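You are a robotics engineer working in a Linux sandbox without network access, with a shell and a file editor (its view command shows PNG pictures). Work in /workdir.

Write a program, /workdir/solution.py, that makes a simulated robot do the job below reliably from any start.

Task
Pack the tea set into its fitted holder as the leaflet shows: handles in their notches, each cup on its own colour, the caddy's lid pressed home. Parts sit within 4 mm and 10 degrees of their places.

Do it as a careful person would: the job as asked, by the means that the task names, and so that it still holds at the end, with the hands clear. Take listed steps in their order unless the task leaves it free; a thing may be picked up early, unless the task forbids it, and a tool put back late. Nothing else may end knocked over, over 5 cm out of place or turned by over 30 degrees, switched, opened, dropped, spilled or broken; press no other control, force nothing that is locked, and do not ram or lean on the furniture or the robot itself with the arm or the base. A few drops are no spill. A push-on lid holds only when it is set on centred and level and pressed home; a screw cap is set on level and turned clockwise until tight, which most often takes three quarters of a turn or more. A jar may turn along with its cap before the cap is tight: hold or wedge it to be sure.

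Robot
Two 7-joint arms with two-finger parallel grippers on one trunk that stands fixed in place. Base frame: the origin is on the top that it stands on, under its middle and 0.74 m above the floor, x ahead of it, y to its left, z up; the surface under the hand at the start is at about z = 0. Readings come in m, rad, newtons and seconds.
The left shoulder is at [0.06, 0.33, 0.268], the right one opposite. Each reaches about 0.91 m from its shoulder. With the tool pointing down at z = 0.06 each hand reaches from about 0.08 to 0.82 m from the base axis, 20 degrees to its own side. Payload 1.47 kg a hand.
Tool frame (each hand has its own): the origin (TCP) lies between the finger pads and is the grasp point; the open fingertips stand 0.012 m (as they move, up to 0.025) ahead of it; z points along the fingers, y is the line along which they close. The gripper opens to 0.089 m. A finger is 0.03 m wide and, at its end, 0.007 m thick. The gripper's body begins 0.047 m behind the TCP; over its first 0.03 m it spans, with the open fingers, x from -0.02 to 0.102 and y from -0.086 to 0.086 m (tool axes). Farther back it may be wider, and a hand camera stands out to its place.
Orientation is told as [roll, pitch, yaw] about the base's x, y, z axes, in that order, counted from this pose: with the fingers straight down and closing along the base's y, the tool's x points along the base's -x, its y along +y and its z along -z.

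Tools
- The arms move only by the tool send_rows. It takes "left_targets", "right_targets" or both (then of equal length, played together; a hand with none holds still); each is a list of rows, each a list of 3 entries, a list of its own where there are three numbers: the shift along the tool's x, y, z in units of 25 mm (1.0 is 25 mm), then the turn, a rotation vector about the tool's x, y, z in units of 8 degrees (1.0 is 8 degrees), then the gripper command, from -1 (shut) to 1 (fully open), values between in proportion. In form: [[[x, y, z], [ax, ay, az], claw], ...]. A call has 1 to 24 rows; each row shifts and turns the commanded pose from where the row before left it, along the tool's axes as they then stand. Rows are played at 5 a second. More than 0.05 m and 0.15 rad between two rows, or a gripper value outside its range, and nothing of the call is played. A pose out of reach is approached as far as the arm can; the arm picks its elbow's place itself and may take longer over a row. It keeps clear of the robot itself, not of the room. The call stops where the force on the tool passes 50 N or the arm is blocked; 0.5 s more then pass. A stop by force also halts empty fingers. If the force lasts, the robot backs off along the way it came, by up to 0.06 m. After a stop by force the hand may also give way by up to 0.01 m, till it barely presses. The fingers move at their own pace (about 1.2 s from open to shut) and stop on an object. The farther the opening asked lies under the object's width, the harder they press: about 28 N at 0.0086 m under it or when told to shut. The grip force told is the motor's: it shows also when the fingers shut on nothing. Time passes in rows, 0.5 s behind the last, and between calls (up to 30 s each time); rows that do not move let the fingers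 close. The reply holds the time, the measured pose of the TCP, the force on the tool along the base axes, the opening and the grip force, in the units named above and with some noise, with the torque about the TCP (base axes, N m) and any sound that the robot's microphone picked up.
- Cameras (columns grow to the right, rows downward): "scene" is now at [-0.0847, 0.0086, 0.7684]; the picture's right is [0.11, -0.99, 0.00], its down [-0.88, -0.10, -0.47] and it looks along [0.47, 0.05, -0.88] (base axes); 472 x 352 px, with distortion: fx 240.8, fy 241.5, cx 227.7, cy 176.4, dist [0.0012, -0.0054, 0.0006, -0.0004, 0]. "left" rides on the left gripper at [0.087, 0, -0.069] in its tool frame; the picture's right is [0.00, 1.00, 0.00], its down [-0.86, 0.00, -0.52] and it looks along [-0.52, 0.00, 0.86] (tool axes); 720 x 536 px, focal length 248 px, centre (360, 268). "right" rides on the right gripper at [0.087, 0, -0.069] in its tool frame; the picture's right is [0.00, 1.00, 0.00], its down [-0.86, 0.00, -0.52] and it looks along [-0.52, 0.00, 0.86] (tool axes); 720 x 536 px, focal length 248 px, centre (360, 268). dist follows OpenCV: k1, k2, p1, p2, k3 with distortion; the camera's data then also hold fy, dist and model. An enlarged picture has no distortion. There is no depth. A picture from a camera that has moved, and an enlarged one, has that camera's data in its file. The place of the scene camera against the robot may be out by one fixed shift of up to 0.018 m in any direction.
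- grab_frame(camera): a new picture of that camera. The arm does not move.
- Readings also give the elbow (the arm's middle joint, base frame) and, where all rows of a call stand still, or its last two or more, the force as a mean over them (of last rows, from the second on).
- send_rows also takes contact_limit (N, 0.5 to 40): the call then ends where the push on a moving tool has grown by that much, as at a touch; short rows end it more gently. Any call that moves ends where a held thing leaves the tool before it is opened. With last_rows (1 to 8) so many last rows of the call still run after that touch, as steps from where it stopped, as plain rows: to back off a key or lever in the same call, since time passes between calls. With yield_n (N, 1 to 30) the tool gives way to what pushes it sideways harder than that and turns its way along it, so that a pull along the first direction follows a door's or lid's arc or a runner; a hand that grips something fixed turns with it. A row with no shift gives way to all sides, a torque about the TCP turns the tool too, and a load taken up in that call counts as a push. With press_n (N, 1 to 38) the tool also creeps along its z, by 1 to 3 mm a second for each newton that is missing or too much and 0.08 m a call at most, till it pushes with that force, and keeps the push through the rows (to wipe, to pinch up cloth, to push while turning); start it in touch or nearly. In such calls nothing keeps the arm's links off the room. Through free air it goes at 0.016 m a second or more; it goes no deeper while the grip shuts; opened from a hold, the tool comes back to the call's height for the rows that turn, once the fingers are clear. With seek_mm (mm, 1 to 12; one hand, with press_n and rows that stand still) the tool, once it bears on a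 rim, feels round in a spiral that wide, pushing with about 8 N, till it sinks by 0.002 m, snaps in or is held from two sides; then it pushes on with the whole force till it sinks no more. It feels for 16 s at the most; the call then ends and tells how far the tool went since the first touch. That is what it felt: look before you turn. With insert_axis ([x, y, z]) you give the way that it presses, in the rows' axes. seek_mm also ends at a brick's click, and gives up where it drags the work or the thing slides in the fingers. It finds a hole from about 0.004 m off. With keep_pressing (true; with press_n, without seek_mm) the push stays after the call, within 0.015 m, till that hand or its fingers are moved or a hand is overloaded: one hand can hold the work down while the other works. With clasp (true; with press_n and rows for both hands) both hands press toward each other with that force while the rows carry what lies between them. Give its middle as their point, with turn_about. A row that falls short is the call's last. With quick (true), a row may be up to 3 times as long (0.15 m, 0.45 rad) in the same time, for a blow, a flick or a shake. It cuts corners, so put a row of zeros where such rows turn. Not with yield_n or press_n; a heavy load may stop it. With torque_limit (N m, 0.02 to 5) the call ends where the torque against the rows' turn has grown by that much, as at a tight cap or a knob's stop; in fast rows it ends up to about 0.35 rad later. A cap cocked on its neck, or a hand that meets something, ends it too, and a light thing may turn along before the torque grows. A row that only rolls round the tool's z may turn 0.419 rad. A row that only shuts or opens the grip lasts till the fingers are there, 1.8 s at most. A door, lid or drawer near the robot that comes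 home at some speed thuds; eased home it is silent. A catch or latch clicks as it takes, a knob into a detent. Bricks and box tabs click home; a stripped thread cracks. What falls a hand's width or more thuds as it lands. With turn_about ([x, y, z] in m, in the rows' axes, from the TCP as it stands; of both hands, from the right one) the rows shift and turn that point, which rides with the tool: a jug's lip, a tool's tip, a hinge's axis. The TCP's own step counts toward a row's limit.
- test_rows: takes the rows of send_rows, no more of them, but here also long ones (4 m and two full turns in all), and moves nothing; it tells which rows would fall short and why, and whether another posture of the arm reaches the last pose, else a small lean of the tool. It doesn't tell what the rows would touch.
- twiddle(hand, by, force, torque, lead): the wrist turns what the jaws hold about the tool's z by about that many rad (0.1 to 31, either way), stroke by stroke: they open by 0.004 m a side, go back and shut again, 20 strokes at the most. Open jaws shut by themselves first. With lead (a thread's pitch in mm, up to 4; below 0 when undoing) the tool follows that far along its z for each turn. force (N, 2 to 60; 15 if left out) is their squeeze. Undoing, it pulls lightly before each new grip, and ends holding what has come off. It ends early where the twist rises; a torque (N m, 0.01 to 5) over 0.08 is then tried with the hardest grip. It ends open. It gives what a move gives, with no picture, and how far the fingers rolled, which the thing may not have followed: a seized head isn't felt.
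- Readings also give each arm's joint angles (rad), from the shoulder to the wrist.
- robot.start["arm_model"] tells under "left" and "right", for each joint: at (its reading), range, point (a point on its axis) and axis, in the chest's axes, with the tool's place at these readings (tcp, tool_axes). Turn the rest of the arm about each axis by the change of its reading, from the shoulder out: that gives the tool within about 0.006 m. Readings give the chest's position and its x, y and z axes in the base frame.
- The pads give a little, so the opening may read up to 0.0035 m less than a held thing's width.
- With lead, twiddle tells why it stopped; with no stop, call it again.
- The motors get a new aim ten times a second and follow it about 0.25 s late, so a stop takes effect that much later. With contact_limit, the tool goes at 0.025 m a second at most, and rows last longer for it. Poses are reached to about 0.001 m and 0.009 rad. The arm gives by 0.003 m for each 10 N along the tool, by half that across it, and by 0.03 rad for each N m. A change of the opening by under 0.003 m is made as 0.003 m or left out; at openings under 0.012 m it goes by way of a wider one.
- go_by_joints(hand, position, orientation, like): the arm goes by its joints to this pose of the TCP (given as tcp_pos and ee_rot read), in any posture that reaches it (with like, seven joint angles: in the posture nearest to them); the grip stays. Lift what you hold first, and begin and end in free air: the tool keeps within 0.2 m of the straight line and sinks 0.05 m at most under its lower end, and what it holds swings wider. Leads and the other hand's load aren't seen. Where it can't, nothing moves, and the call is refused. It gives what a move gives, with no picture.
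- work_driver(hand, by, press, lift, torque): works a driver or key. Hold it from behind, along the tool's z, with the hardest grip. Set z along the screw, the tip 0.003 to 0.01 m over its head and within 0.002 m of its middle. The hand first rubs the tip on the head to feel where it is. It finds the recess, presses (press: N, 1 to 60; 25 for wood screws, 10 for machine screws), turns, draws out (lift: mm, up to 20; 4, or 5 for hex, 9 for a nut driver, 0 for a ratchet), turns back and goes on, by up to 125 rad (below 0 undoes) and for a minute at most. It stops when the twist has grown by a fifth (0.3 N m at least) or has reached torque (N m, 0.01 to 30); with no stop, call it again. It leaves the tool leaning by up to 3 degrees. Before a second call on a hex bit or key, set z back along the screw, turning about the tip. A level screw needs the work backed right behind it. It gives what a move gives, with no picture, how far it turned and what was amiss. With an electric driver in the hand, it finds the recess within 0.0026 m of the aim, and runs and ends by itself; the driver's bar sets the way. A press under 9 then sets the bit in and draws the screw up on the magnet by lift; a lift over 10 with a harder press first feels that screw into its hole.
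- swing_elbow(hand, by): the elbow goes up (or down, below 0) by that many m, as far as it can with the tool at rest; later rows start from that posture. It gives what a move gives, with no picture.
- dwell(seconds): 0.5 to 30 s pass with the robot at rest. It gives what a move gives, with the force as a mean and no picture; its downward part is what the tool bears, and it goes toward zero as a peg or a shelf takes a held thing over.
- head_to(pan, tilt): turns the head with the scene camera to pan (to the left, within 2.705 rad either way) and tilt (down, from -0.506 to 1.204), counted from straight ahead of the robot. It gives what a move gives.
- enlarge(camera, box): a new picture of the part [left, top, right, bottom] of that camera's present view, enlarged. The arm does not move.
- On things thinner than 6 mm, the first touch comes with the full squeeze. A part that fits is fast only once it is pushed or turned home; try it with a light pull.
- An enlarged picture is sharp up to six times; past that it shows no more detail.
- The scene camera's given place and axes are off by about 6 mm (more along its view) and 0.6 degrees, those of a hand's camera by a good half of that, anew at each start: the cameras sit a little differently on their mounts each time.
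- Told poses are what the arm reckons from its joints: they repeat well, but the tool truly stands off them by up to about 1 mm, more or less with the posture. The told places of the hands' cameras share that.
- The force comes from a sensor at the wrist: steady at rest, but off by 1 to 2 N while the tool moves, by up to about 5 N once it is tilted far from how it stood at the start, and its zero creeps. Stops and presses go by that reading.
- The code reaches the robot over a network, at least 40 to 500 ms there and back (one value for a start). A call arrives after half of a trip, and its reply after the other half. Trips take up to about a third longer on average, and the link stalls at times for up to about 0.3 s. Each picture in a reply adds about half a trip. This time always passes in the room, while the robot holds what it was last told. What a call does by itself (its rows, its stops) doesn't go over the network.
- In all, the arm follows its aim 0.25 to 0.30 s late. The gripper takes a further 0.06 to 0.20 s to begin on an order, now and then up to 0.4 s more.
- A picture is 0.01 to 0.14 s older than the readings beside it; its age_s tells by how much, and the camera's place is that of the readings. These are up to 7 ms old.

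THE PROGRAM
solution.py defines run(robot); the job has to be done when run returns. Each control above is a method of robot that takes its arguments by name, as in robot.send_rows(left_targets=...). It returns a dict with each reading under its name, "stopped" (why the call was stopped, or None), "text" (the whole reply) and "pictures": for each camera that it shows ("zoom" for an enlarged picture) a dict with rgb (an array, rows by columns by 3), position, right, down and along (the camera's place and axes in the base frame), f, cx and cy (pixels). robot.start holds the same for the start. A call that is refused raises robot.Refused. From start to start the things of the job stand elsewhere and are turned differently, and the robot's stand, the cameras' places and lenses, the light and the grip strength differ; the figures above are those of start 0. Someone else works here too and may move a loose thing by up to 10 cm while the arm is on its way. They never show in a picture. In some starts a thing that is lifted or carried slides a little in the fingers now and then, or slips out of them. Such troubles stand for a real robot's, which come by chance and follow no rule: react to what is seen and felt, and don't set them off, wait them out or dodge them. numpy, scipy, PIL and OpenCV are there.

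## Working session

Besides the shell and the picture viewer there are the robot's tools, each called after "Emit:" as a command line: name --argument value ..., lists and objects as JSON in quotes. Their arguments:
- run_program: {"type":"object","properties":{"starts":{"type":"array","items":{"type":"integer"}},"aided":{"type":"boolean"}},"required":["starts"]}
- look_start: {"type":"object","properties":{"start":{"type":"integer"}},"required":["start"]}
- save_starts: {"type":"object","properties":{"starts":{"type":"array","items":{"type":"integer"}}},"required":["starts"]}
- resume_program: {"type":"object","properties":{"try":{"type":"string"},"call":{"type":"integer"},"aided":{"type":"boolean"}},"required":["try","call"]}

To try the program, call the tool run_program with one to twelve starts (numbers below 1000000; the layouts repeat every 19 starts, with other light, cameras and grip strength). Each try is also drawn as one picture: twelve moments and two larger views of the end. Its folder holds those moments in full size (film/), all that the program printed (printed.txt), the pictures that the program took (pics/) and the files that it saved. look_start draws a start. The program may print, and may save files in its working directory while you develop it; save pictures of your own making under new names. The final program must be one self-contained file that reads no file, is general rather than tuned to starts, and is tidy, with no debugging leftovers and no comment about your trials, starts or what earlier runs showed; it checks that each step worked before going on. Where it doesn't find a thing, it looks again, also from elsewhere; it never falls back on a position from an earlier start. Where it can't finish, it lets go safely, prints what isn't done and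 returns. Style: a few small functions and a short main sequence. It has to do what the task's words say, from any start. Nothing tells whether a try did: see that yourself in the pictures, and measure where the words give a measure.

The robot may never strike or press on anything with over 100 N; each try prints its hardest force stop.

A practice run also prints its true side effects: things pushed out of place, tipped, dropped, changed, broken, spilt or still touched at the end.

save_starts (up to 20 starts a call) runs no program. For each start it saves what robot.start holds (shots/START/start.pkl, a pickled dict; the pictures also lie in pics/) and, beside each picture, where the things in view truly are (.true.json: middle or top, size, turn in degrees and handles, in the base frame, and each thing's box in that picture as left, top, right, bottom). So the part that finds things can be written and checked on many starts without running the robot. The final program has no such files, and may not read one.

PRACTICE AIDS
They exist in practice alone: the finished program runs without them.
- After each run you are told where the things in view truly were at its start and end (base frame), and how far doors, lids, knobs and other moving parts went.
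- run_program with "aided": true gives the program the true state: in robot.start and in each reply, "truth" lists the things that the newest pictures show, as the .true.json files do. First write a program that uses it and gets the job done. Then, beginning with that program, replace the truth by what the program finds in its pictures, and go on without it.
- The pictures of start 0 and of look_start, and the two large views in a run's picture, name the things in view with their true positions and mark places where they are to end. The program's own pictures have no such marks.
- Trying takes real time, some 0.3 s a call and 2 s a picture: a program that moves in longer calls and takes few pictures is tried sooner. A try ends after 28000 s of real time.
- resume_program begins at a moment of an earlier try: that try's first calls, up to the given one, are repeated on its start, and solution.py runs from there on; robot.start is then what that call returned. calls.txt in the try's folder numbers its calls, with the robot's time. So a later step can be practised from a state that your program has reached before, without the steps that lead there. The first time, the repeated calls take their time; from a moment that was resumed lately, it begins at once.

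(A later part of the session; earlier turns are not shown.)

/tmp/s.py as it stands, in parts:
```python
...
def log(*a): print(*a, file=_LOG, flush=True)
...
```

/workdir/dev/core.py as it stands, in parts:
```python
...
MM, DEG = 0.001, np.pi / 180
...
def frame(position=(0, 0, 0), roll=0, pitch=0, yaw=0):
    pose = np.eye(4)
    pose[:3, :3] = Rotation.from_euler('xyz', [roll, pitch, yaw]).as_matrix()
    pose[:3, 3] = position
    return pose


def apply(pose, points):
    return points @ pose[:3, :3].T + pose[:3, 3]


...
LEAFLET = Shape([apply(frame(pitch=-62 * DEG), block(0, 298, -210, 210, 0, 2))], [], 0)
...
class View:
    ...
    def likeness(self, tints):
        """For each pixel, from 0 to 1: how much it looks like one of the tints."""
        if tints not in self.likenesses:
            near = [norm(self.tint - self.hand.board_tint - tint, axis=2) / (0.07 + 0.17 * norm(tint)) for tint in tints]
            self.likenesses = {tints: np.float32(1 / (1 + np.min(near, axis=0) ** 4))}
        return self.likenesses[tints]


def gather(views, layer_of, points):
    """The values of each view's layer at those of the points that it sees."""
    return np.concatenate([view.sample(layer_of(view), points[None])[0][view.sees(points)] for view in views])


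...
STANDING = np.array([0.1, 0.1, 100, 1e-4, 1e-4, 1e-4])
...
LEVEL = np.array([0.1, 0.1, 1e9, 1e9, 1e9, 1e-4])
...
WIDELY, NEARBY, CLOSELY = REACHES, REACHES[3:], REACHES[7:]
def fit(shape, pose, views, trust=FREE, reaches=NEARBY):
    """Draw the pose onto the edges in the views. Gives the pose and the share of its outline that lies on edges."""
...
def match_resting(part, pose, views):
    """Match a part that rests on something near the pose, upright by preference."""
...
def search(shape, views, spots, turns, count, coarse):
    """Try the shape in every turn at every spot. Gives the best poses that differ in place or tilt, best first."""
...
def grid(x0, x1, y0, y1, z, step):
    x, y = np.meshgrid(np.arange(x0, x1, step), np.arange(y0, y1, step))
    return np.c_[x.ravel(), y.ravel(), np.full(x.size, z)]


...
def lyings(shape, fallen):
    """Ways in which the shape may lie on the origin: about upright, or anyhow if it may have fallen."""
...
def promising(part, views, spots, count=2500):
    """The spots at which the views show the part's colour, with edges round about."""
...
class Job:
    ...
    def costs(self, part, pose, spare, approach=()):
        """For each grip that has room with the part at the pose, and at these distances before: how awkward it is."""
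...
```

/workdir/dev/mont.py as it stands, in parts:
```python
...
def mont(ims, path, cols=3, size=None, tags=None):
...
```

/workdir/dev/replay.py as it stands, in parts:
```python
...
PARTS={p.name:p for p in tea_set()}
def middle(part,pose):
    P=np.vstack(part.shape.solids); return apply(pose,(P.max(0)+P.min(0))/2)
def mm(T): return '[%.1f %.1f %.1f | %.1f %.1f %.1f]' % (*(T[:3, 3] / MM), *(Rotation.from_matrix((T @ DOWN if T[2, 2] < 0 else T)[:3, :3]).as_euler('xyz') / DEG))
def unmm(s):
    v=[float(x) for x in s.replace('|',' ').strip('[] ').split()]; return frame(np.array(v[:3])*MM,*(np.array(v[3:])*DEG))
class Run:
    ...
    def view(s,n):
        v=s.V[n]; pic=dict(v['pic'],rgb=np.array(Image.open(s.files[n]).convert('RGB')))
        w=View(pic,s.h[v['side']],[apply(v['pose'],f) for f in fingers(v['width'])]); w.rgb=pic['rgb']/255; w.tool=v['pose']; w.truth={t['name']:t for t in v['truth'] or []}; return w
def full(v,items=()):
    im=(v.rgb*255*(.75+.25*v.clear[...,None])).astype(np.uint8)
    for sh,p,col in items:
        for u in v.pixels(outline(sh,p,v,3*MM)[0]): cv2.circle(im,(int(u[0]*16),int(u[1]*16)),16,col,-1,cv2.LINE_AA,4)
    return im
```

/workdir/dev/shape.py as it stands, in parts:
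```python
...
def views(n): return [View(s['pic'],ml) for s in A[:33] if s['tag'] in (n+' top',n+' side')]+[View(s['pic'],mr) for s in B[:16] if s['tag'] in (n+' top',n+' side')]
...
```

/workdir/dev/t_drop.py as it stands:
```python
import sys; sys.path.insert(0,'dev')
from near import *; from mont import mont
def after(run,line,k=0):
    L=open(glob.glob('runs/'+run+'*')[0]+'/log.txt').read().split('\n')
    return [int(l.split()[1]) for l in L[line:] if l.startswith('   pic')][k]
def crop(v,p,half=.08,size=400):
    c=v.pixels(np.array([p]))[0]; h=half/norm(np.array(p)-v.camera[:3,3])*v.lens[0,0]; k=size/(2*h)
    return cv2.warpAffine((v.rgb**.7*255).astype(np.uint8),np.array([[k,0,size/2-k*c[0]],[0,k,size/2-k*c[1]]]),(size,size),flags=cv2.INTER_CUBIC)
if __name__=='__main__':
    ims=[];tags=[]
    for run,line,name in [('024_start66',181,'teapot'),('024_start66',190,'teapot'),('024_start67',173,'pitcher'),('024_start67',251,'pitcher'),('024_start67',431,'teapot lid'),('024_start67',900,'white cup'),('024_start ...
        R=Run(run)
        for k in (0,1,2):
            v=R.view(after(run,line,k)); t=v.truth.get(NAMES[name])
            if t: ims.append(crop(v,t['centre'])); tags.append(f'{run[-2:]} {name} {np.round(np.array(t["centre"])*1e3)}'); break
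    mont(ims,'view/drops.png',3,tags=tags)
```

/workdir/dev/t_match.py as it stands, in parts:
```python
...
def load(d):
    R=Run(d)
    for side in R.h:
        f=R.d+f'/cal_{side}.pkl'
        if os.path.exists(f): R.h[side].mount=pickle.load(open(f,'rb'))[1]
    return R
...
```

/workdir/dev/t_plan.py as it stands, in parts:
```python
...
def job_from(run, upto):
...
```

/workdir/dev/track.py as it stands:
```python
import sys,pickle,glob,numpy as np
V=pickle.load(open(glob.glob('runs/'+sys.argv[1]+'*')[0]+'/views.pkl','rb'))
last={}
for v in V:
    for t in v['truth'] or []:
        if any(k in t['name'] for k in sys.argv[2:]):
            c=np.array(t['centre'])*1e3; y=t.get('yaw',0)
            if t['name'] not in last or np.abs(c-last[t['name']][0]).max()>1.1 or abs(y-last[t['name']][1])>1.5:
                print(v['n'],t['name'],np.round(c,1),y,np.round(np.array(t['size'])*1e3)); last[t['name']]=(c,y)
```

Emit:
run_program --starts '[70,71,72,73]' --aided true

```text
start 70: the program ran to its end; ended at 2461 s after 995 calls; force stops 0; side effects: none; picture: runs/025_start70/film.png
truly, at the start (base frame, m): clay teapot middle [0.475, 0.162, 0.032], turned -92.0 degrees; deep infuser middle [0.372, 0.325, 0.024], turned 78.0 degrees; clay teapot lid middle [0.25, 0.391, 0.017], turned 71.0 degrees; white pitcher middle [0.287, 0.22, 0.035], turned 75.0 degrees; shallow sieve middle [0.18, 0.241, 0.012], turned 26.0 degrees; small white cup middle [0.472, -0.385, 0.024], turned 95.0 degrees; small green cup middle [0.215, -0.258, 0.024], turned 26.0 degrees; small blue cup middle [0.182, -0.327, 0.021], turned -104.0 degrees; small yellow cup middle [0.33, -0.204, 0.024], turned -46.0 degrees; red tea caddy middle [0.472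, -0.197, 0.034], turned 102.0 degrees; bamboo tongs middle [0.472, -0.05, 0.014], turned -124.0 degrees; gold caddy lid middle [0.374, -0.288, 0.014], turned -111.0 degrees; fitted tea holder middle [0.32, -0.02, 0.02], turned -90.0 degrees; tea set leaflet middle [0.625, -0.02, 0.133], turned -90.0 degrees; tea board middle [0.35, -0.02, 0.003], turned -90.0 degrees
truly, at the end (base frame, m): clay teapot middle [0.369, 0.06, 0.046], turned -90.0 degrees; deep infuser middle [0.369, 0.062, 0.058], turned 11.0 degrees; clay teapot lid middle [0.37, 0.061, 0.082], turned -32.0 degrees; white pitcher middle [0.369, -0.047, 0.049], turned -90.0 degrees; shallow sieve middle [0.369, -0.042, 0.073], turned -22.0 degrees; small white cup middle [0.294, 0.077, 0.038], turned 174.0 degrees; small green cup middle [0.288, -0.185, 0.025], turned 163.0 degrees; small blue cup middle [0.295, -0.051, 0.038], turned -135.0 degrees; small yellow cup middle [0.295, -0.116, 0.038], turned -132.0 degrees; red tea caddy middle [0.369, -0.123, 0.048], turned 162.0 degrees; bamboo tongs middle [0.247, -0.021, 0.036], turned -90.0 degrees; gold caddy lid middle [0.369, -0.123, 0.072], turned -12.0 degrees
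teapot: let go on purpose
teapot: it has to be set down and gripped anew
teapot lid: let go on purpose
caddy lid: let go on purpose
white cup: let go on purpose
white cup: it has to be set down and gripped anew
white cup: it has to be set down and gripped anew
green cup: let go on purpose
green cup: no grip has room
green cup: no grip has room
green cup: no grip has room
green cup: no grip has room
green cup: no grip has room
green cup: no grip has room
green cup: no grip has room
blue cup: stopped in row 6 (right hand): the held thing left the tool; the commanded pose is now the measured one
blue cup: it has to be set down and gripped anew
blue cup: stopped in row 21 (right hand): the held thing left the tool; the commanded pose is now the measured one
blue cup: it has to be set down and gripped anew
yellow cup: let go on purpose
Not packed: green cup

start 71: the program ran to its end; ended at 2412 s after 1039 calls; force stops 0; side effects: none; picture: runs/025_start71/film.png
truly, at the start (base frame, m): clay teapot middle [0.425, 0.201, 0.032], turned 110.0 degrees; deep infuser middle [0.35, 0.301, 0.024], turned -180.0 degrees; clay teapot lid middle [0.428, 0.378, 0.02], turned 29.0 degrees; white pitcher middle [0.233, 0.221, 0.035], turned 119.0 degrees; shallow sieve middle [0.307, 0.367, 0.015], turned -176.0 degrees; small white cup middle [0.427, -0.417, 0.024], turned -53.0 degrees; small green cup middle [0.329, -0.32, 0.024], turned -28.0 degrees; small blue cup middle [0.288, -0.396, 0.024], turned -62.0 degrees; small yellow cup middle [0.327, -0.211, 0.024], turned -108.0 degrees; red tea caddy middle [0.434, -0.201, 0.034], turned 154.0 degrees; bamboo tongs middle [0.465, -0.02, 0.014], turned -90.0 degrees; gold caddy lid middle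 [0.255, -0.26, 0.014], turned 87.0 degrees; fitted tea holder middle [0.32, -0.02, 0.02], turned -90.0 degrees; tea board middle [0.35, -0.02, 0.003], turned -90.0 degrees; tea set leaflet middle [0.633, 0.062, 0.133], turned -90.0 degrees
truly, at the end (base frame, m): clay teapot middle [0.368, 0.061, 0.046], turned -91.0 degrees; deep infuser middle [0.368, 0.061, 0.058], turned 156.0 degrees; clay teapot lid middle [0.368, 0.061, 0.082], turned -15.0 degrees; white pitcher middle [0.368, -0.047, 0.049], turned -90.0 degrees; shallow sieve middle [0.37, -0.041, 0.073], turned 93.0 degrees; small white cup middle [0.293, 0.076, 0.038], turned -101.0 degrees; small green cup middle [0.329, -0.087, 0.052], turned 50.0 degrees; small blue cup middle [0.294, -0.053, 0.038], turned -45.0 degrees; small yellow cup middle [0.294, -0.116, 0.038], turned 12.0 degrees; red tea caddy middle [0.369, -0.123, 0.048], turned -131.0 degrees; bamboo tongs middle [0.246, -0.02, 0.036], turned -90.0 degrees; gold caddy lid middle [0.311, -0.172, 0.03], turned -61.0 degrees
teapot: let go on purpose
teapot: it has to be set down and gripped anew
pitcher: let go on purpose
sieve: let go on purpose
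teapot lid: let go on purpose
caddy lid: let go on purpose
caddy lid: it was not found
caddy lid: it was not found
caddy lid: it was not found
caddy lid: it was not found
caddy lid: it was not found
caddy lid: it was not found
caddy lid: it was not found
white cup: let go on purpose
white cup: it has to be set down and gripped anew
green cup: let go on purpose
green cup: no grip has room
green cup: no grip has room
green cup: no grip has room
green cup: no grip has room
green cup: no grip has room
green cup: no grip has room
green cup: no grip has room
blue cup: let go on purpose
yellow cup: no grip has room
tongs: let go on purpose
Not packed: caddy lid, green cup

start 72: the program ran to its end; ended at 2812 s after 1128 calls; force stops 0; side effects: none; picture: runs/025_start72/film.png
truly, at the start (base frame, m): clay teapot middle [0.469, 0.162, 0.032], turned 102.0 degrees; deep infuser middle [0.375, 0.212, 0.024], turned 70.0 degrees; clay teapot lid middle [0.512, 0.345, 0.018], turned 104.0 degrees; white pitcher middle [0.331, 0.333, 0.035], turned -85.0 degrees; shallow sieve middle [0.203, 0.259, 0.015], turned 36.0 degrees; small white cup middle [0.341, -0.345, 0.024], turned 147.0 degrees; small green cup middle [0.222, -0.25, 0.024], turned -161.0 degrees; small blue cup middle [0.233, -0.37, 0.024], turned 134.0 degrees; small yellow cup middle [0.321, -0.217, 0.024], turned 31.0 degrees; red tea caddy middle [0.471, -0.191, 0.034], turned -131.0 degrees; bamboo tongs middle [0.48, -0.022, 0.014], turned 76.0 degrees; gold caddy lid middle [0.455, -0.377, 0.014], turned -96.0 degrees; tea set leaflet middle [0.62, 0.015, 0.133], turned -90.0 degrees; fitted tea holder middle [0.32, -0.02, 0.02], turned -90.0 degrees; tea board middle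 [0.35, -0.02, 0.003], turned -90.0 degrees
truly, at the end (base frame, m): clay teapot middle [0.368, 0.061, 0.046], turned -90.0 degrees; deep infuser middle [0.3, 0.438, 0.019], turned -81.0 degrees; clay teapot lid middle [0.512, 0.345, 0.018], turned 104.0 degrees; white pitcher middle [0.368, -0.048, 0.049], turned -90.0 degrees; shallow sieve middle [0.368, -0.041, 0.073], turned 20.0 degrees; small white cup middle [0.295, 0.077, 0.038], turned 162.0 degrees; small green cup middle [0.295, 0.012, 0.038], turned -86.0 degrees; small blue cup middle [0.294, -0.052, 0.038], turned -170.0 degrees; small yellow cup middle [0.294, -0.116, 0.038], turned -81.0 degrees; red tea caddy middle [0.471, -0.191, 0.034], turned -131.0 degrees; bamboo tongs middle [0.48, -0.022, 0.014], turned 76.0 degrees; gold caddy lid middle [0.455, -0.377, 0.014], turned -96.0 degrees
teapot: it is not where it was
infuser: let go on purpose
infuser: it is not where it was
infuser: it has to be set down and gripped anew
infuser: it was not found
infuser: it was not found
infuser: it was not found
infuser: it was not found
infuser: no grip has room
caddy: no grip has room
caddy: no grip has room
caddy: it was not found
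caddy: it was not found
caddy: it was not found
caddy: the arm fell short
caddy: the arm fell short
caddy: the arm fell short
white cup: let go on purpose
blue cup: let go on purpose
yellow cup: let go on purpose
yellow cup: it has to be set down and gripped anew
tongs: no grip has room
tongs: no grip has room
tongs: no grip has room
tongs: no grip has room
tongs: no grip has room
tongs: no grip has room
tongs: no grip has room
tongs: no grip has room
Not packed: infuser, teapot lid, caddy, caddy lid, tongs

start 73: the program ran to its end; ended at 1474 s after 671 calls; force stops 0; side effects: none; picture: runs/025_start73/film.png
truly, at the start (base frame, m): clay teapot middle [0.41, 0.284, 0.032], turned 166.0 degrees; deep infuser middle [0.413, 0.487, 0.022], turned 150.0 degrees; clay teapot lid middle [0.34, 0.405, 0.02], turned -90.0 degrees; white pitcher middle [0.288, 0.278, 0.035], turned 7.0 degrees; shallow sieve middle [0.197, 0.434, 0.015], turned -133.0 degrees; small white cup middle [0.185, -0.139, 0.022], turned -143.0 degrees; small green cup middle [0.368, -0.266, 0.024], turned 0.0 degrees; small blue cup middle [0.296, -0.21, 0.024], turned 38.0 degrees; small yellow cup middle [0.456, -0.059, 0.024], turned -162.0 degrees; red tea caddy middle [0.325, -0.131, 0.034], turned 113.0 degrees; bamboo tongs middle [0.465, 0.08, 0.014], turned -90.0 degrees; gold caddy lid middle [0.469, -0.205, 0.014], turned 4.0 degrees; fitted tea holder middle [0.32, 0.08, 0.02], turned -90.0 degrees; tea board middle [0.35, 0.08, 0.003], turned -90.0 degrees; tea set leaflet middle [0.625, 0.08, 0.133], turned -90.0 degrees
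truly, at the end (base frame, m): clay teapot middle [0.368, 0.162, 0.046], turned -90.0 degrees; deep infuser middle [0.369, 0.162, 0.058], turned 115.0 degrees; clay teapot lid middle [0.369, 0.162, 0.082], turned -120.0 degrees; white pitcher middle [0.369, 0.053, 0.049], turned -90.0 degrees; shallow sieve middle [0.369, 0.06, 0.073], turned 156.0 degrees; small white cup middle [0.294, 0.177, 0.038], turned -113.0 degrees; small green cup middle [0.295, 0.112, 0.038], turned 75.0 degrees; small blue cup middle [0.295, 0.049, 0.038], turned 68.0 degrees; small yellow cup middle [0.295, -0.016, 0.038], turned 80.0 degrees; red tea caddy middle [0.369, -0.022, 0.048], turned 139.0 degrees; bamboo tongs middle [0.248, 0.08, 0.036], turned -90.0 degrees; gold caddy lid middle [0.369, -0.022, 0.072], turned 34.0 degrees
infuser: let go on purpose
infuser: it was not found
infuser: it has to be set down and gripped anew
sieve: let go on purpose
caddy: let go on purpose
caddy: it has to be set down and gripped anew
green cup: let go on purpose
yellow cup: let go on purpose
yellow cup: it has to be set down and gripped anew
yellow cup: it has to be set down and gripped anew
The tea set is packed.
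```

```bash
cd /workdir; grep -n -E "DROP|SETBACK|^found (infuser|caddy \[|tongs)|^plan|^close|stand up|^leaflet" runs/025_start72/log.txt | cut -c1-140 | head -70; python dev/track.py 025_start72 infuser | head -12
```

```text
53:found infuser [374.6 211.5 6.3 | -0.9 0.1 0.0] 0.63
56:found caddy [470.9 -192.5 5.9 | -0.4 0.1 -0.0] 0.75
62:found tongs [479.9 -23.5 6.5 | -1.0 0.5 75.3] 0.64
63:leaflet [510.8 -4.1 -0.0 | 0.0 -0.0 -18.2] 0.4778883355924982
69:plan teapot left (0, 165, 0) (0, 165, 0) 0.30 0.80 tries 1
72:close teapot [470.7 163.1 6.7 | -3.3 -0.1 103.6] moved [1.0 -1.7 0.6 | -2.5 -1.1 2.8] 0.03
74:SETBACK teapot it is not where it was
97:plan teapot left (0, 135, 0) (0, 135, 0) 0.82 1.57 tries 1
100:close teapot [447.0 227.0 6.1 | -0.3 -0.1 102.2] moved [0.1 -1.0 0.0 | -0.4 -0.7 -0.1] 0.49
124:plan pitcher left (0, 195, 0) (0, 195, 0) 0.07 0.01 tries 1
127:close pitcher [330.6 337.8 6.0 | 0.0 0.0 -84.7] moved [-0.5 1.0 -0.3 | 0.7 0.1 1.5] 0.59
157:plan infuser left (0, 135, 0) (0, 120, 0) 0.01 0.00 tries 1
160:close infuser [375.1 211.8 6.1 | 0.2 -0.3 0.0] moved [0.5 0.2 -0.2 | 1.1 -0.5 0.0] 0.56
169:DROP infuser [380.3 130.3 95.7 | 0.2 0.1 -8.2]
172:SETBACK infuser let go on purpose
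197:found infuser [214.2 16.5 75.3 | 1.3 -48.2 -0.0] 0.36
202:plan infuser left (-90, 0, 10) (-90, 0, 10) 3.74 3.74 tries 1
206:close infuser [209.7 15.7 73.4 | 4.8 -62.2 -1.3] moved [4.4 -0.8 -2.2 | -2.4 -14.0 0.3] 0.02
208:SETBACK infuser it is not where it was
254:found infuser [527.1 190.9 32.6 | -67.5 -44.7 117.7] 0.33
262:found tongs [480.0 -23.4 6.3 | -0.9 0.4 75.3] 0.60
283:found infuser [393.4 199.9 41.5 | 0.6 1.3 0.0] 0.34
284:plan infuser left (-120, 240, 20) (-120, 240, 20) 5.20 5.03 tries 1
288:close infuser [391.9 200.9 41.9 | 0.3 0.9 0.0] moved [1.5 1.0 -0.3 | 0.3 -0.4 -0.0] 0.49
296:stand up [318.5 439.9 62.1 | 0.0 -40.0 -157.1] part [320.0 440.0 46.0 | 78.1 -29.5 -61.1]
302:SETBACK infuser it has to be set down and gripped anew
327:SETBACK infuser it was not found
352:SETBACK infuser it was not found
397:found infuser [55.4 -15.7 12.4 | -16.4 -45.1 8.1] 0.31
405:found tongs [479.8 -23.5 6.5 | -0.5 0.5 75.2] 0.61
431:SETBACK infuser it was not found
458:SETBACK infuser it was not found
485:found infuser [-64.3 44.3 28.3 | 76.5 3.6 3.1] 0.31
495:SETBACK infuser no grip has room
500:plan sieve left (-15, 135, 0) (-15, 120, 0) 0.87 0.50 tries 1
503:close sieve [203.0 258.4 6.3 | -0.7 0.6 0.1] moved [0.9 1.1 -0.3 | -0.1 0.1 0.0] 0.49
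539:SETBACK caddy no grip has room
560:found caddy [470.8 -191.3 5.9 | -0.2 0.2 -0.0] 0.76
573:SETBACK caddy no grip has room
618:found infuser [519.6 5.5 41.4 | -18.1 42.9 -42.9] 0.35
620:found caddy [576.4 269.2 25.3 | 63.6 -37.0 -24.3] 0.46
626:found tongs [479.8 -23.4 6.5 | -0.4 0.4 75.3] 0.61
647:SETBACK caddy it was not found
672:SETBACK caddy it was not found
697:SETBACK caddy it was not found
743:found caddy [21.7 31.0 26.6 | 84.7 48.3 43.7] 0.34
749:found tongs [479.6 -23.7 6.7 | -0.4 0.7 75.2] 0.60
754:SETBACK caddy the arm fell short
764:SETBACK caddy the arm fell short
773:SETBACK caddy the arm fell short
778:plan white cup right (0, 165, 0) (0, -75, 0) 0.00 0.54 tries 1
781:close white cup [340.8 -345.4 6.0 | -0.1 0.1 -0.0] moved [1.1 -0.1 -0.2 | -0.4 -0.6 0.0] 0.75
790:DROP white cup [388.1 -143.3 69.8 | -0.2 0.1 15.6]
793:SETBACK white cup let go on purpose
819:plan white cup right (0, 195, 0) (0, -75, 0) 0.00 0.54 tries 1
822:close white cup [387.2 -143.2 34.1 | -0.1 0.2 0.0] moved [0.2 0.1 -0.2 | 0.0 -0.6 -0.0] 0.78
851:plan green cup right (-15, 180, 0) (-15, -15, 0) 0.50 1.90 tries 1
854:close green cup [221.9 -250.4 6.2 | -0.7 -0.3 0.0] moved [-0.3 -0.2 0.2 | -0.5 1.4 0.0] 0.44
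883:plan blue cup right (0, 135, 0) (0, -45, 0) 1.98 0.70 tries 1
886:close blue cup [233.2 -369.8 6.2 | 0.6 -0.5 -0.1] moved [1.7 -0.3 -0.1 | -0.2 -1.3 0.0] 0.71
895:DROP blue cup [321.2 -140.4 62.9 | -0.0 0.2 70.2]
898:SETBACK blue cup let go on purpose
923:plan blue cup right (0, 240, 0) (0, -45, 0) 0.01 0.70 tries 1
926:close blue cup [320.6 -139.5 34.1 | 0.4 0.4 0.0] moved [0.3 -0.4 -0.0 | -0.4 -0.1 -0.0] 0.72
949:plan yellow cup right (0, 225, 0) (0, -30, 0) 0.00 0.53 tries 1
952:close yellow cup [321.0 -217.2 6.0 | -0.0 -0.0 -0.0] moved [0.4 0.1 -0.1 | -0.4 0.3 -0.0] 0.69
961:DROP yellow cup [315.9 -184.2 61.7 | -0.1 -0.6 5.0]
964:SETBACK yellow cup let go on purpose
990:plan yellow cup right (-90, 210, 0) (-90, 210, 0) 3.05 3.08 tries 1
993:close yellow cup [302.2 -239.2 22.9 | 73.0 -61.8 -51.7] moved [0.1 -0.1 -0.5 | -0.3 0.5 0.0] 0.58
6 deep infuser [375. 212.  24.] 70.0 [49. 47. 35.]
122 deep infuser [375. 212.  38.] 70.0 [49. 47. 35.]
132 deep infuser [393. 201.  24.] -101.0 [49. 47. 35.]
205 deep infuser [392. 200.  38.] -101.0 [49. 47. 35.]
218 deep infuser [300. 438.  19.] -81.0 [49. 47. 35.]
```

```bash
cd /workdir; cat > dev/t_leaf.py <<'EOF'
import sys,time,re; sys.path.insert(0,'dev')
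from replay import *
import os
def truth_of(d):
    for v in pickle.load(open(d+'/views.pkl','rb')):
        for t in v['truth'] or []:
            if 'leaflet' in t['name']: return t
if __name__=='__main__':
  for d in sorted(glob.glob('runs/0[12]*')):
    if not os.path.exists(d+'/views.pkl'): continue
    l=[l for l in open(d+'/log.txt') if l.startswith('leaflet')]
    t=truth_of(d)
    if l and t:
        T=unmm(l[0].split('[')[1].split(']')[0]); c=apply(T,LEAFLET.solids[0].mean(0))
        print(d[5:],np.round((c-t['centre'])*1e3),'%.1f'%(np.arctan2(T[1,0],T[0,0])/DEG-t['yaw']-90),l[0].split(']')[1][:5],np.round(np.array(t['centre'])*1e3),t['yaw'],np.round(np.array(t['size'])*1e3))
EOF
python dev/t_leaf.py; cat > /tmp/t4.py <<'EOF'
import sys; sys.path.insert(0,'dev')
from t_drop import *
R=Run('025_start72'); ns=list(R.V)[:16]
T=unmm('[510.8 -4.1 -0.0 | 0.0 -0.0 -18.2]'); G=frame((.551,.015,0))
mont([full(R.view(n),[(LEAFLET,T,(255,0,0)),(LEAFLET,G,(0,255,0))]) for n in (ns[4],ns[5],ns[12],ns[13],ns[3],ns[11])],'view/leaf.png',3,size=(460,342))
EOF
python /tmp/t4.py
```

```text
010_start19 [-22.  -1.  -1.] 0.1  0.43 [625.  30. 133.] -90.0 [420. 193. 265.]
010_start20 [-22.   3.  -1.] 0.5  0.58 [626. -88. 133.] -90.0 [420. 193. 265.]
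012_start38 [-23.  -2.  -1.] -0.2  0.50 [625.  30. 133.] -90.0 [420. 193. 265.]
012_start40 [-22.   1.  -1.] 0.1  0.56 [626. 138. 133.] -90.0 [420. 193. 265.]
012_start41 [-27.  17.  -1.] 3.3  0.45 [621.  93. 133.] -89.0 [420. 193. 265.]
012_start42 [-22.   2.  -1.] 0.0  0.58 [ 631. -137.  133.] -90.0 [420. 193. 265.]
012_start43 [-22.  -0.  -1.] 0.0  0.59 [623. -90. 133.] -90.0 [420. 193. 265.]
012_start45 [-23.  -3.  -1.] -0.3  0.47 [625.  80. 133.] -90.0 [420. 193. 265.]
015_start44 [-23.   1.  -1.] -0.2  0.57 [625. -20. 133.] -90.0 [420. 193. 265.]
015_start46 [-22.   0.  -1.] -0.1  0.51 [625. -20. 133.] -90.0 [420. 193. 265.]
017_start38 [-23.  -1.  -1.] -0.1  0.52 [625.  30. 133.] -90.0 [420. 193. 265.]
018_start47 [-22.   1.  -1.] 0.5  0.57 [627.  77. 133.] -91.0 [420. 193. 265.]
018_start48 [-23.   1.  -1.] 0.0  0.49 [624. -15. 133.] -90.0 [420. 193. 265.]
018_start51 [-23.   0.  -1.] 0.0  0.52 [625. -20. 133.] -90.0 [420. 193. 265.]
018_start53 [-23.  -0.  -1.] 0.2  0.48 [620.  15. 133.] -90.0 [420. 193. 265.]
019_start48 [-23.   9.  -1.] -0.1  0.48 [624. -15. 133.] -90.0 [420. 193. 265.]
019_start49 [-21.   9.  -1.] -0.4  0.51 [626.  66. 133.] -90.0 [420. 193. 265.]
019_start50 [-21.   6.  -1.] 0.5  0.58 [628.  75. 133.] -91.0 [420. 193. 265.]
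019_start52 [-22.   8.  -1.] -0.2  0.59 [633.  62. 133.] -90.0 [420. 193. 265.]
020_start54 [-22.  -3.  -1.] 0.0  0.48 [625.  80. 133.] -90.0 [420. 193. 265.]
020_start55 [-21.   4.  -1.] 0.0  0.53 [622.  20. 133.] -90.0 [420. 193. 265.]
020_start56 [-23.   5.  -1.] 0.2  0.52 [625. -20. 133.] -90.0 [420. 193. 265.]
020_start57 [-23.  -5.  -1.] -0.3  0.46 [625.  30. 133.] -90.0 [420. 193. 265.]
020_start58 [-21.   2.  -1.] 0.2  0.58 [626. -88. 133.] -90.0 [420. 193. 265.]
021_start59 [-22.   2.  -1.] 0.4  0.59 [626. 138. 133.] -90.0 [420. 193. 265.]
021_start60 [-22.   4.  -1.] 0.0  0.53 [621.  93. 133.] -89.0 [420. 193. 265.]
021_start61 [-21.   2.  -1.] 0.0  0.60 [ 631. -137.  133.] -90.0 [420. 193. 265.]
021_start62 [-22.   2.  -1.] 0.0  0.60 [623. -90. 133.] -90.0 [420. 193. 265.]
021_start63 [-22.   2.  -1.] 0.1  0.56 [625. -20. 133.] -90.0 [420. 193. 265.]
023_start60 [-22.   4.  -1.] 0.0  0.54 [621.  93. 133.] -89.0 [420. 193. 265.]
023_start64 [-22.  -2.  -1.] 0.0  0.49 [625.  80. 133.] -90.0 [420. 193. 265.]
023_start65 [-22.   4.  -1.] 0.2  0.48 [625. -20. 133.] -90.0 [420. 193. 265.]
023_start79 [-22.   7.  -1.] 0.0  0.60 [621.  93. 133.] -89.0 [420. 193. 265.]
024_start66 [-21.   9.  -1.] 0.4  0.56 [627.  77. 133.] -91.0 [420. 193. 265.]
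024_start67 [-21.   3.  -1.] -0.4  0.59 [624. -15. 133.] -90.0 [420. 193. 265.]
024_start68 [-21.  44.  -1.] -0.4  0.56 [626.  66. 133.] -90.0 [420. 193. 265.]
024_start69 [-21.   7.  -1.] 0.5  0.56 [628.  75. 133.] -91.0 [420. 193. 265.]
025_start70 [-21. -22.  -1.] 0.3  0.52 [625. -20. 133.] -90.0 [420. 193. 265.]
025_start71 [-23.   7.  -1.] 0.1  0.55 [633.  62. 133.] -90.0 [420. 193. 265.]
025_start72 [-44. -41.  -1.] -18.2  0.47 [620.  15. 133.] -90.0 [420. 193. 265.]
025_start73 [-22.  10.  -1.] 0.0  0.56 [625.  80. 133.] -90.0 [420. 193. 265.]
```

View /workdir/view/leaf.png

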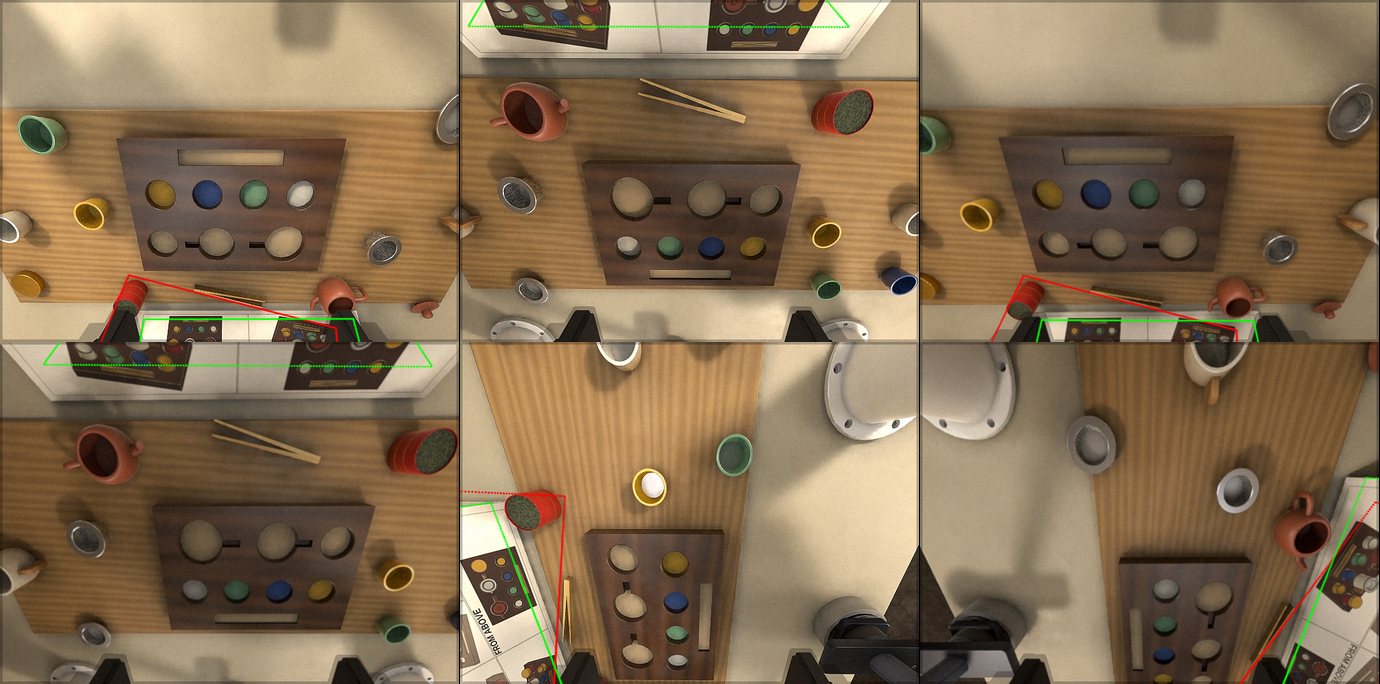

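```bash
cd /workdir; cat > dev/t_leaf2.py <<'EOF'
import sys,time,re; sys.path.insert(0,'dev')
from t_leaf import *
spots,turns=grid(0.4,0.7,-0.3,0.3,0,7*MM),[frame(yaw=yaw*DEG) for yaw in range(-30,31,3)]
for d in sys.argv[1:]:
    R=Run(d); t=truth_of(R.d)
    right=[n for n,v in R.V.items() if v['side']=='right'][:6]; left=[n for n,v in R.V.items() if v['side']=='left'][:6]
    V={n:R.view(n) for n in right+left}; out=[]
    for ns in (right,left,right[2:]+left[2:]):
        t0=time.time(); views=[V[n] for n in ns]
        fits=[fit(LEAFLET,p,views,LEVEL,WIDELY) for p in search(LEAFLET,views,spots,turns,4,2.5)]
        T,s=max(fits,key=by_score); c=(apply(T,LEAFLET.solids[0].mean(0))-t['centre'])*1e3+(22,0,0)
        out.append('%4.0f %4.0f %5.1f s%.2f'%(c[0],c[1],np.arctan2(T[1,0],T[0,0])/DEG-t['yaw']-90,s))
    print(d[4:],' | '.join(out),'%.0fs'%(time.time()-t0),flush=True)
EOF
python dev/t_leaf2.py 025_start72 025_start70 025_start71 025_start73 024_start68 024_start66 024_start67 024_start69 023_start64 023_start65 > /tmp/a.txt & python dev/t_leaf2.py 023_start79 021_start59 021_start61 021_start62 021_start63 020_start54 020_start55 020_start56 020_start57 020_start58; wait; cat /tmp/a.txt
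```

```text
start79   -0    9  -0.3 s0.56 |   -0   -0   0.2 s0.59 |   -1    0   0.1 s0.61 2s
start59   -1    3   0.2 s0.60 |    1    2   0.5 s0.62 |    0    2   0.3 s0.63 2s
start61    0    2   0.2 s0.62 |    1   -0   0.1 s0.62 |    1    2   0.2 s0.60 2s
start62    0    1   0.0 s0.61 |   -0  -10   0.0 s0.59 |   -0    0  -0.0 s0.62 2s
start63   -0    1  -0.1 s0.62 |    0   -2   0.3 s0.56 |   -0    0   0.1 s0.60 2s
start54    1    3  -0.0 s0.59 |   -1   -2  -0.0 s0.63 |   -1   -1  -0.4 s0.55 2s
start55    1   58  -0.3 s0.58 |    0   -5   0.2 s0.56 |    0   -5   0.0 s0.58 2s
start56   -1    2   0.1 s0.54 |   -0    1   0.5 s0.58 |   -1    1   0.2 s0.57 2s
start57   -1   58  -0.6 s0.53 |   -0   -3  -0.0 s0.54 |   -1   -3  -0.3 s0.54 2s
start58   -0    2   0.3 s0.58 |    0   -4  -0.0 s0.64 |    0    1   0.2 s0.59 2s
start72   -1   58  -0.4 s0.54 |   -1    1   0.7 s0.53 |   -1   -1   0.3 s0.53 2s
start70    1    3   0.1 s0.56 |    0    1   0.4 s0.50 |    1    3   0.3 s0.54 2s
start71   -2    3   0.1 s0.57 |   -2   -0   0.3 s0.55 |   -2    1   0.2 s0.57 2s
start73    1    5  -0.1 s0.63 |   -1   -1   0.1 s0.61 |   -0   -2   0.1 s0.60 2s
start68   -0    2  -0.7 s0.60 |    0    1  -0.2 s0.59 |   -0    1  -0.4 s0.61 2s
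start66    1    4   0.2 s0.66 |   -0   -0   0.7 s0.56 |   -0    0   0.7 s0.58 2s
start67    0    0  -0.6 s0.60 |    0    1  -0.2 s0.56 |    0    1  -0.4 s0.60 2s
start69    1   10   0.5 s0.58 |    1   -0   0.5 s0.58 |    1    1   0.6 s0.57 2s
start64   -0    2  -0.2 s0.53 |    0   -1   0.1 s0.52 |   -0   -0   0.0 s0.52 2s
start65   -1    0  -0.2 s0.52 |    0    0   0.5 s0.54 |   -0    0   0.2 s0.54 2s
```

```bash
cd /workdir; cat > /tmp/t5.py <<'EOF'
import sys; sys.path.insert(0,'dev')
from t_drop import *
ims=[];tags=[]
for run,pat,name in [('025_start70','DROP green cup','green cup'),('025_start71','DROP caddy lid','caddy lid'),('025_start71','DROP green cup','green cup'),('025_start72','SETBACK infuser it has to be','infuser')]:
    R=Run(run); L=open(R.d+'/log.txt').read().split('\n'); line=next(i for i,l in enumerate(L) if l.startswith(pat))
    print(run,name,L[line]); print('\n'.join(l for l in L[line:line+40] if l.startswith(('   seen','found'))))
    for k in (0,1,2):
        v=R.view(after(run,line,k)); t=v.truth.get(NAMES[name])
        if t: c=t['centre']
        ims.append(crop(v,c,.065,300)); tags.append(f'{run[-2:]} {name} {np.round(np.array(c)*1e3)}')
mont(ims,'view/drops.png',3,tags=tags)
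EOF
python /tmp/t5.py | grep -E "DROP|SETB|found|0\.(2[5-9]|[3-9].)$"
```

```text
025_start70 green cup DROP green cup [253.1 -208.7 59.5 | 0.4 -0.6 21.5]
   seen [287.8 -179.3 2.0 | 9.8 0.3 0.3] 0.34
   seen [285.6 -201.6 22.9 | -81.3 7.3 -9.0] 0.46
   seen [292.9 -172.1 47.2 | 27.7 12.8 138.9] 0.31
   seen [291.1 -192.0 47.1 | -26.0 2.8 -164.2] 0.26
found green cup [285.6 -201.6 22.9 | -81.3 7.3 -9.0] 0.46
025_start71 caddy lid DROP caddy lid [324.4 -193.2 73.5 | 0.7 -0.2 7.8]
025_start71 green cup DROP green cup [338.3 -71.7 108.8 | -0.1 -0.4 79.9]
   seen [328.7 -86.8 34.2 | -0.1 -0.1 0.0] 0.78
   seen [328.7 -86.8 34.2 | -0.1 -0.1 -0.3] 0.78
   seen [328.7 -86.8 34.2 | -0.1 -0.1 0.0] 0.78
   seen [332.6 -88.5 74.8 | -3.4 21.6 -34.1] 0.42
   seen [328.7 -86.8 34.2 | -0.1 -0.1 -0.3] 0.78
   seen [327.3 -82.6 75.2 | 10.0 -23.8 -95.2] 0.38
found green cup [328.7 -86.8 34.2 | -0.1 -0.1 -0.3] 0.78
025_start72 infuser SETBACK infuser it has to be set down and gripped anew
   seen [412.6 423.9 14.4 | 61.4 -1.6 1.2] 0.25
```

View /workdir/view/drops.png

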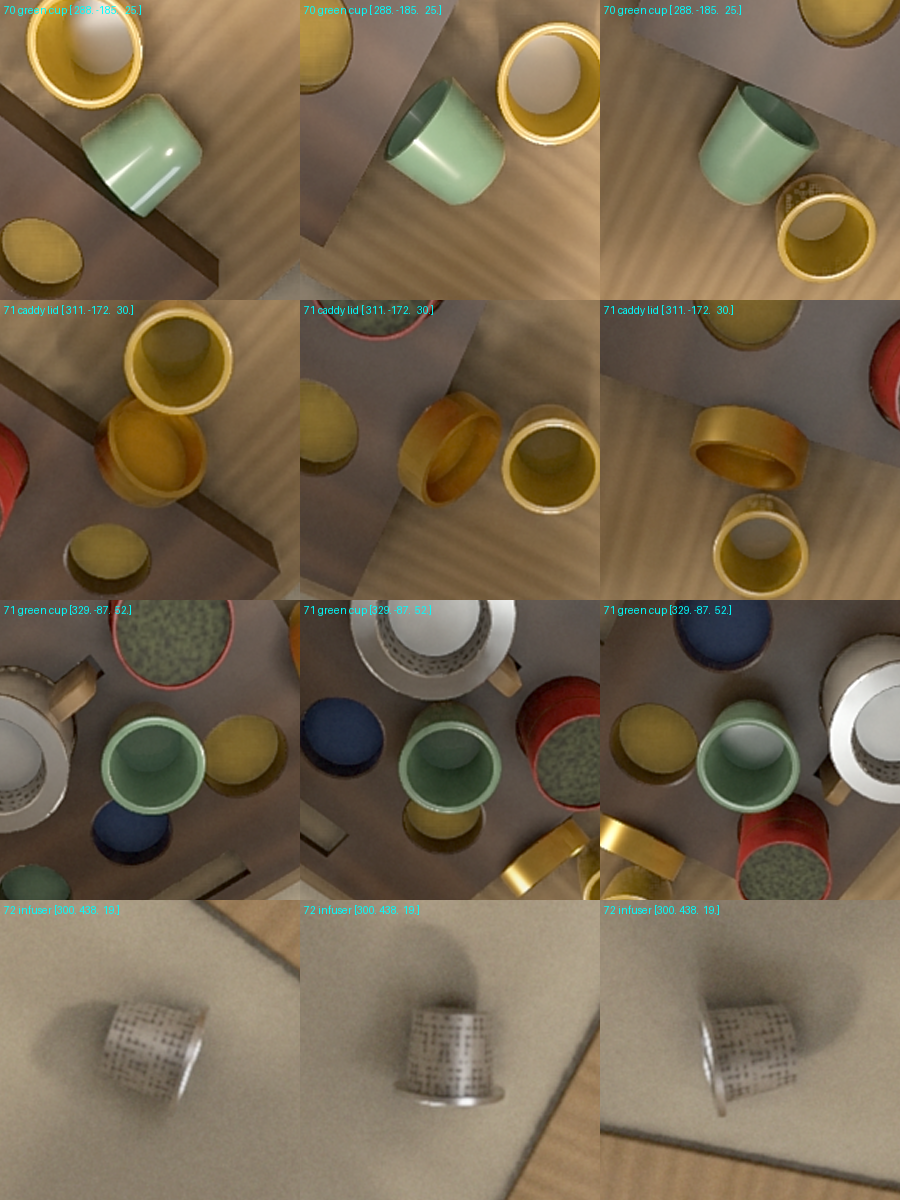

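```bash
cd /workdir; cat > /tmp/t6.py <<'EOF'
import sys,time; sys.path.insert(0,'dev')
from t_drop import *
from t_plan import job_from
def line_of(run,pat): return next(i for i,l in enumerate(open(f'runs/{run}/log.txt')) if l.startswith(pat))
for run,name,pose in [('025_start70','green cup','[285.6 -201.6 22.9 | -81.3 7.3 -9.0]'),('025_start71','green cup','[328.7 -86.8 34.2 | -0.1 -0.1 -0.3]')]:
    job,P=job_from(run,line_of(run,'DROP green cup')); part=P[name]; part.pose=unmm(pose); job.hand=job.hands[1]
    for gone in (None,'yellow cup'):
        if gone: P[gone].pose=None
        for spare in (24,13,8,6,5):
            picks=job.costs(part,part.pose,spare*MM,(.015,.03)); print(run,gone,spare,len(picks),sorted(picks,key=picks.get)[:4])
for run,pat,name,c in [('025_start72','SETBACK infuser it has to be','infuser',(.300,.438,.003)),('025_start71','DROP caddy lid','caddy lid',(.311,-.172,.006))]:
    R=Run(run); part=PARTS[name]; line=line_of(run,pat); views=[R.view(after(run,line,k)) for k in range(3)]
    spots=grid(c[0]-.012,c[0]+.012,c[1]-.012,c[1]+.012,c[2],2.5*MM)
    for pose in search(part.shape,views,spots,lyings(part.shape,True),3,1):
        p,s=fit(part.shape,pose,views); q,s2=match_resting(part,p,views); print(name,mm(q),'%.2f %.2f'%(fit(part.shape,q,views,STANDING,CLOSELY)[1],s2),np.round(middle(part,q)*1e3),'like %.2f'%gather(views,lambda v:v.likeness(part.tints),apply(q,part.shape.surface)).mean(), np.median(gather(views,lambda v:v.tint-v.hand.board_tint,apply(q,part.shape.surface)),0).round(2))
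    allspots=grid(c[0]-.15,c[0]+.15,c[1]-.15,c[1]+.15,3*MM,2.5*MM); pr=promising(part,views,allspots); print('promising',(norm(pr[:,:2]-c[:2],axis=1)<.006).sum())
EOF
python /tmp/t6.py; ls view | grep -i leaf
```

```text
025_start70 None 24 0 []
025_start70 None 13 0 []
025_start70 None 8 0 []
025_start70 None 6 0 []
025_start70 None 5 0 []
025_start70 yellow cup 24 50 [(75, -90, 30), (60, -90, 30), (75, 255, 30), (75, -90, 20)]
025_start70 yellow cup 13 43 [(75, -90, 30), (75, 255, 30), (75, -90, 20), (60, -90, 30)]
025_start70 yellow cup 8 41 [(75, -90, 30), (75, 255, 30), (75, -90, 20), (60, -90, 30)]
025_start70 yellow cup 6 41 [(75, -90, 30), (75, 255, 30), (75, -90, 20), (75, 255, 20)]
025_start70 yellow cup 5 39 [(75, -90, 30), (75, 255, 30), (75, -90, 20), (75, 255, 20)]
025_start71 None 24 0 []
025_start71 None 13 0 []
025_start71 None 8 0 []
025_start71 None 6 0 []
025_start71 None 5 0 []
025_start71 yellow cup 24 0 []
025_start71 yellow cup 13 0 []
025_start71 yellow cup 8 0 []
025_start71 yellow cup 6 0 []
025_start71 yellow cup 5 0 []
infuser [315.9 443.4 17.4 | 61.6 -66.6 -44.4] 0.36 0.34 [300. 438.  21.] like 0.79 [-0.16 -0.03  0.19]
infuser [300.5 445.3 44.2 | 4.2 7.3 120.7] 0.17 0.17 [301. 443.  27.] like 0.77 [-0.16 -0.02  0.18]
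infuser [307.4 420.3 39.7 | -55.2 16.4 -153.7] 0.16 0.16 [304. 434.  30.] like 0.76 [-0.16 -0.02  0.17]
promising 21
caddy lid [310.7 -165.8 26.1 | 57.9 -2.0 0.3] 0.62 0.27 [ 311. -172.   30.] like 0.17 [ 0.58  0.24 -0.82]
caddy lid [310.6 -178.1 33.7 | -56.9 4.8 -176.4] 0.62 0.27 [ 311. -172.   30.] like 0.18 [ 0.58  0.24 -0.82]
caddy lid [305.3 -180.8 21.2 | -36.0 19.3 -8.7] 0.33 0.14 [ 308. -177.   27.] like 0.16 [ 0.46  0.22 -0.7 ]
promising 21
leaf.png
```

```bash
cd /workdir; ls runs | head -30 | tr '\n' ' '; ls -la view | wc -l; ls runs/00[2-6]*/pics 2>/dev/null | head; ls pics | head; ls -S view/*.png | head -60 | tr '\n' ' '
```

```text
002_start1 003_start0 004_start14 005_start14 006_start0 007_start19 007_start20 007_start21 007_start22 007_start23 007_start24 007_start25 007_start26 007_start27 007_start28 007_start29 007_start30 008_start0 009_start19 010_start19 010_start20 011_start0 012_start38 012_start40 012_start41 012_start42 012_start43 012_start45 013_start41 014_start0 11
000_right.png
view/scenes.png view/s26.png view/s19.png view/leaf.png view/drops.png view/a.png view/b.png view/inf.png 
```

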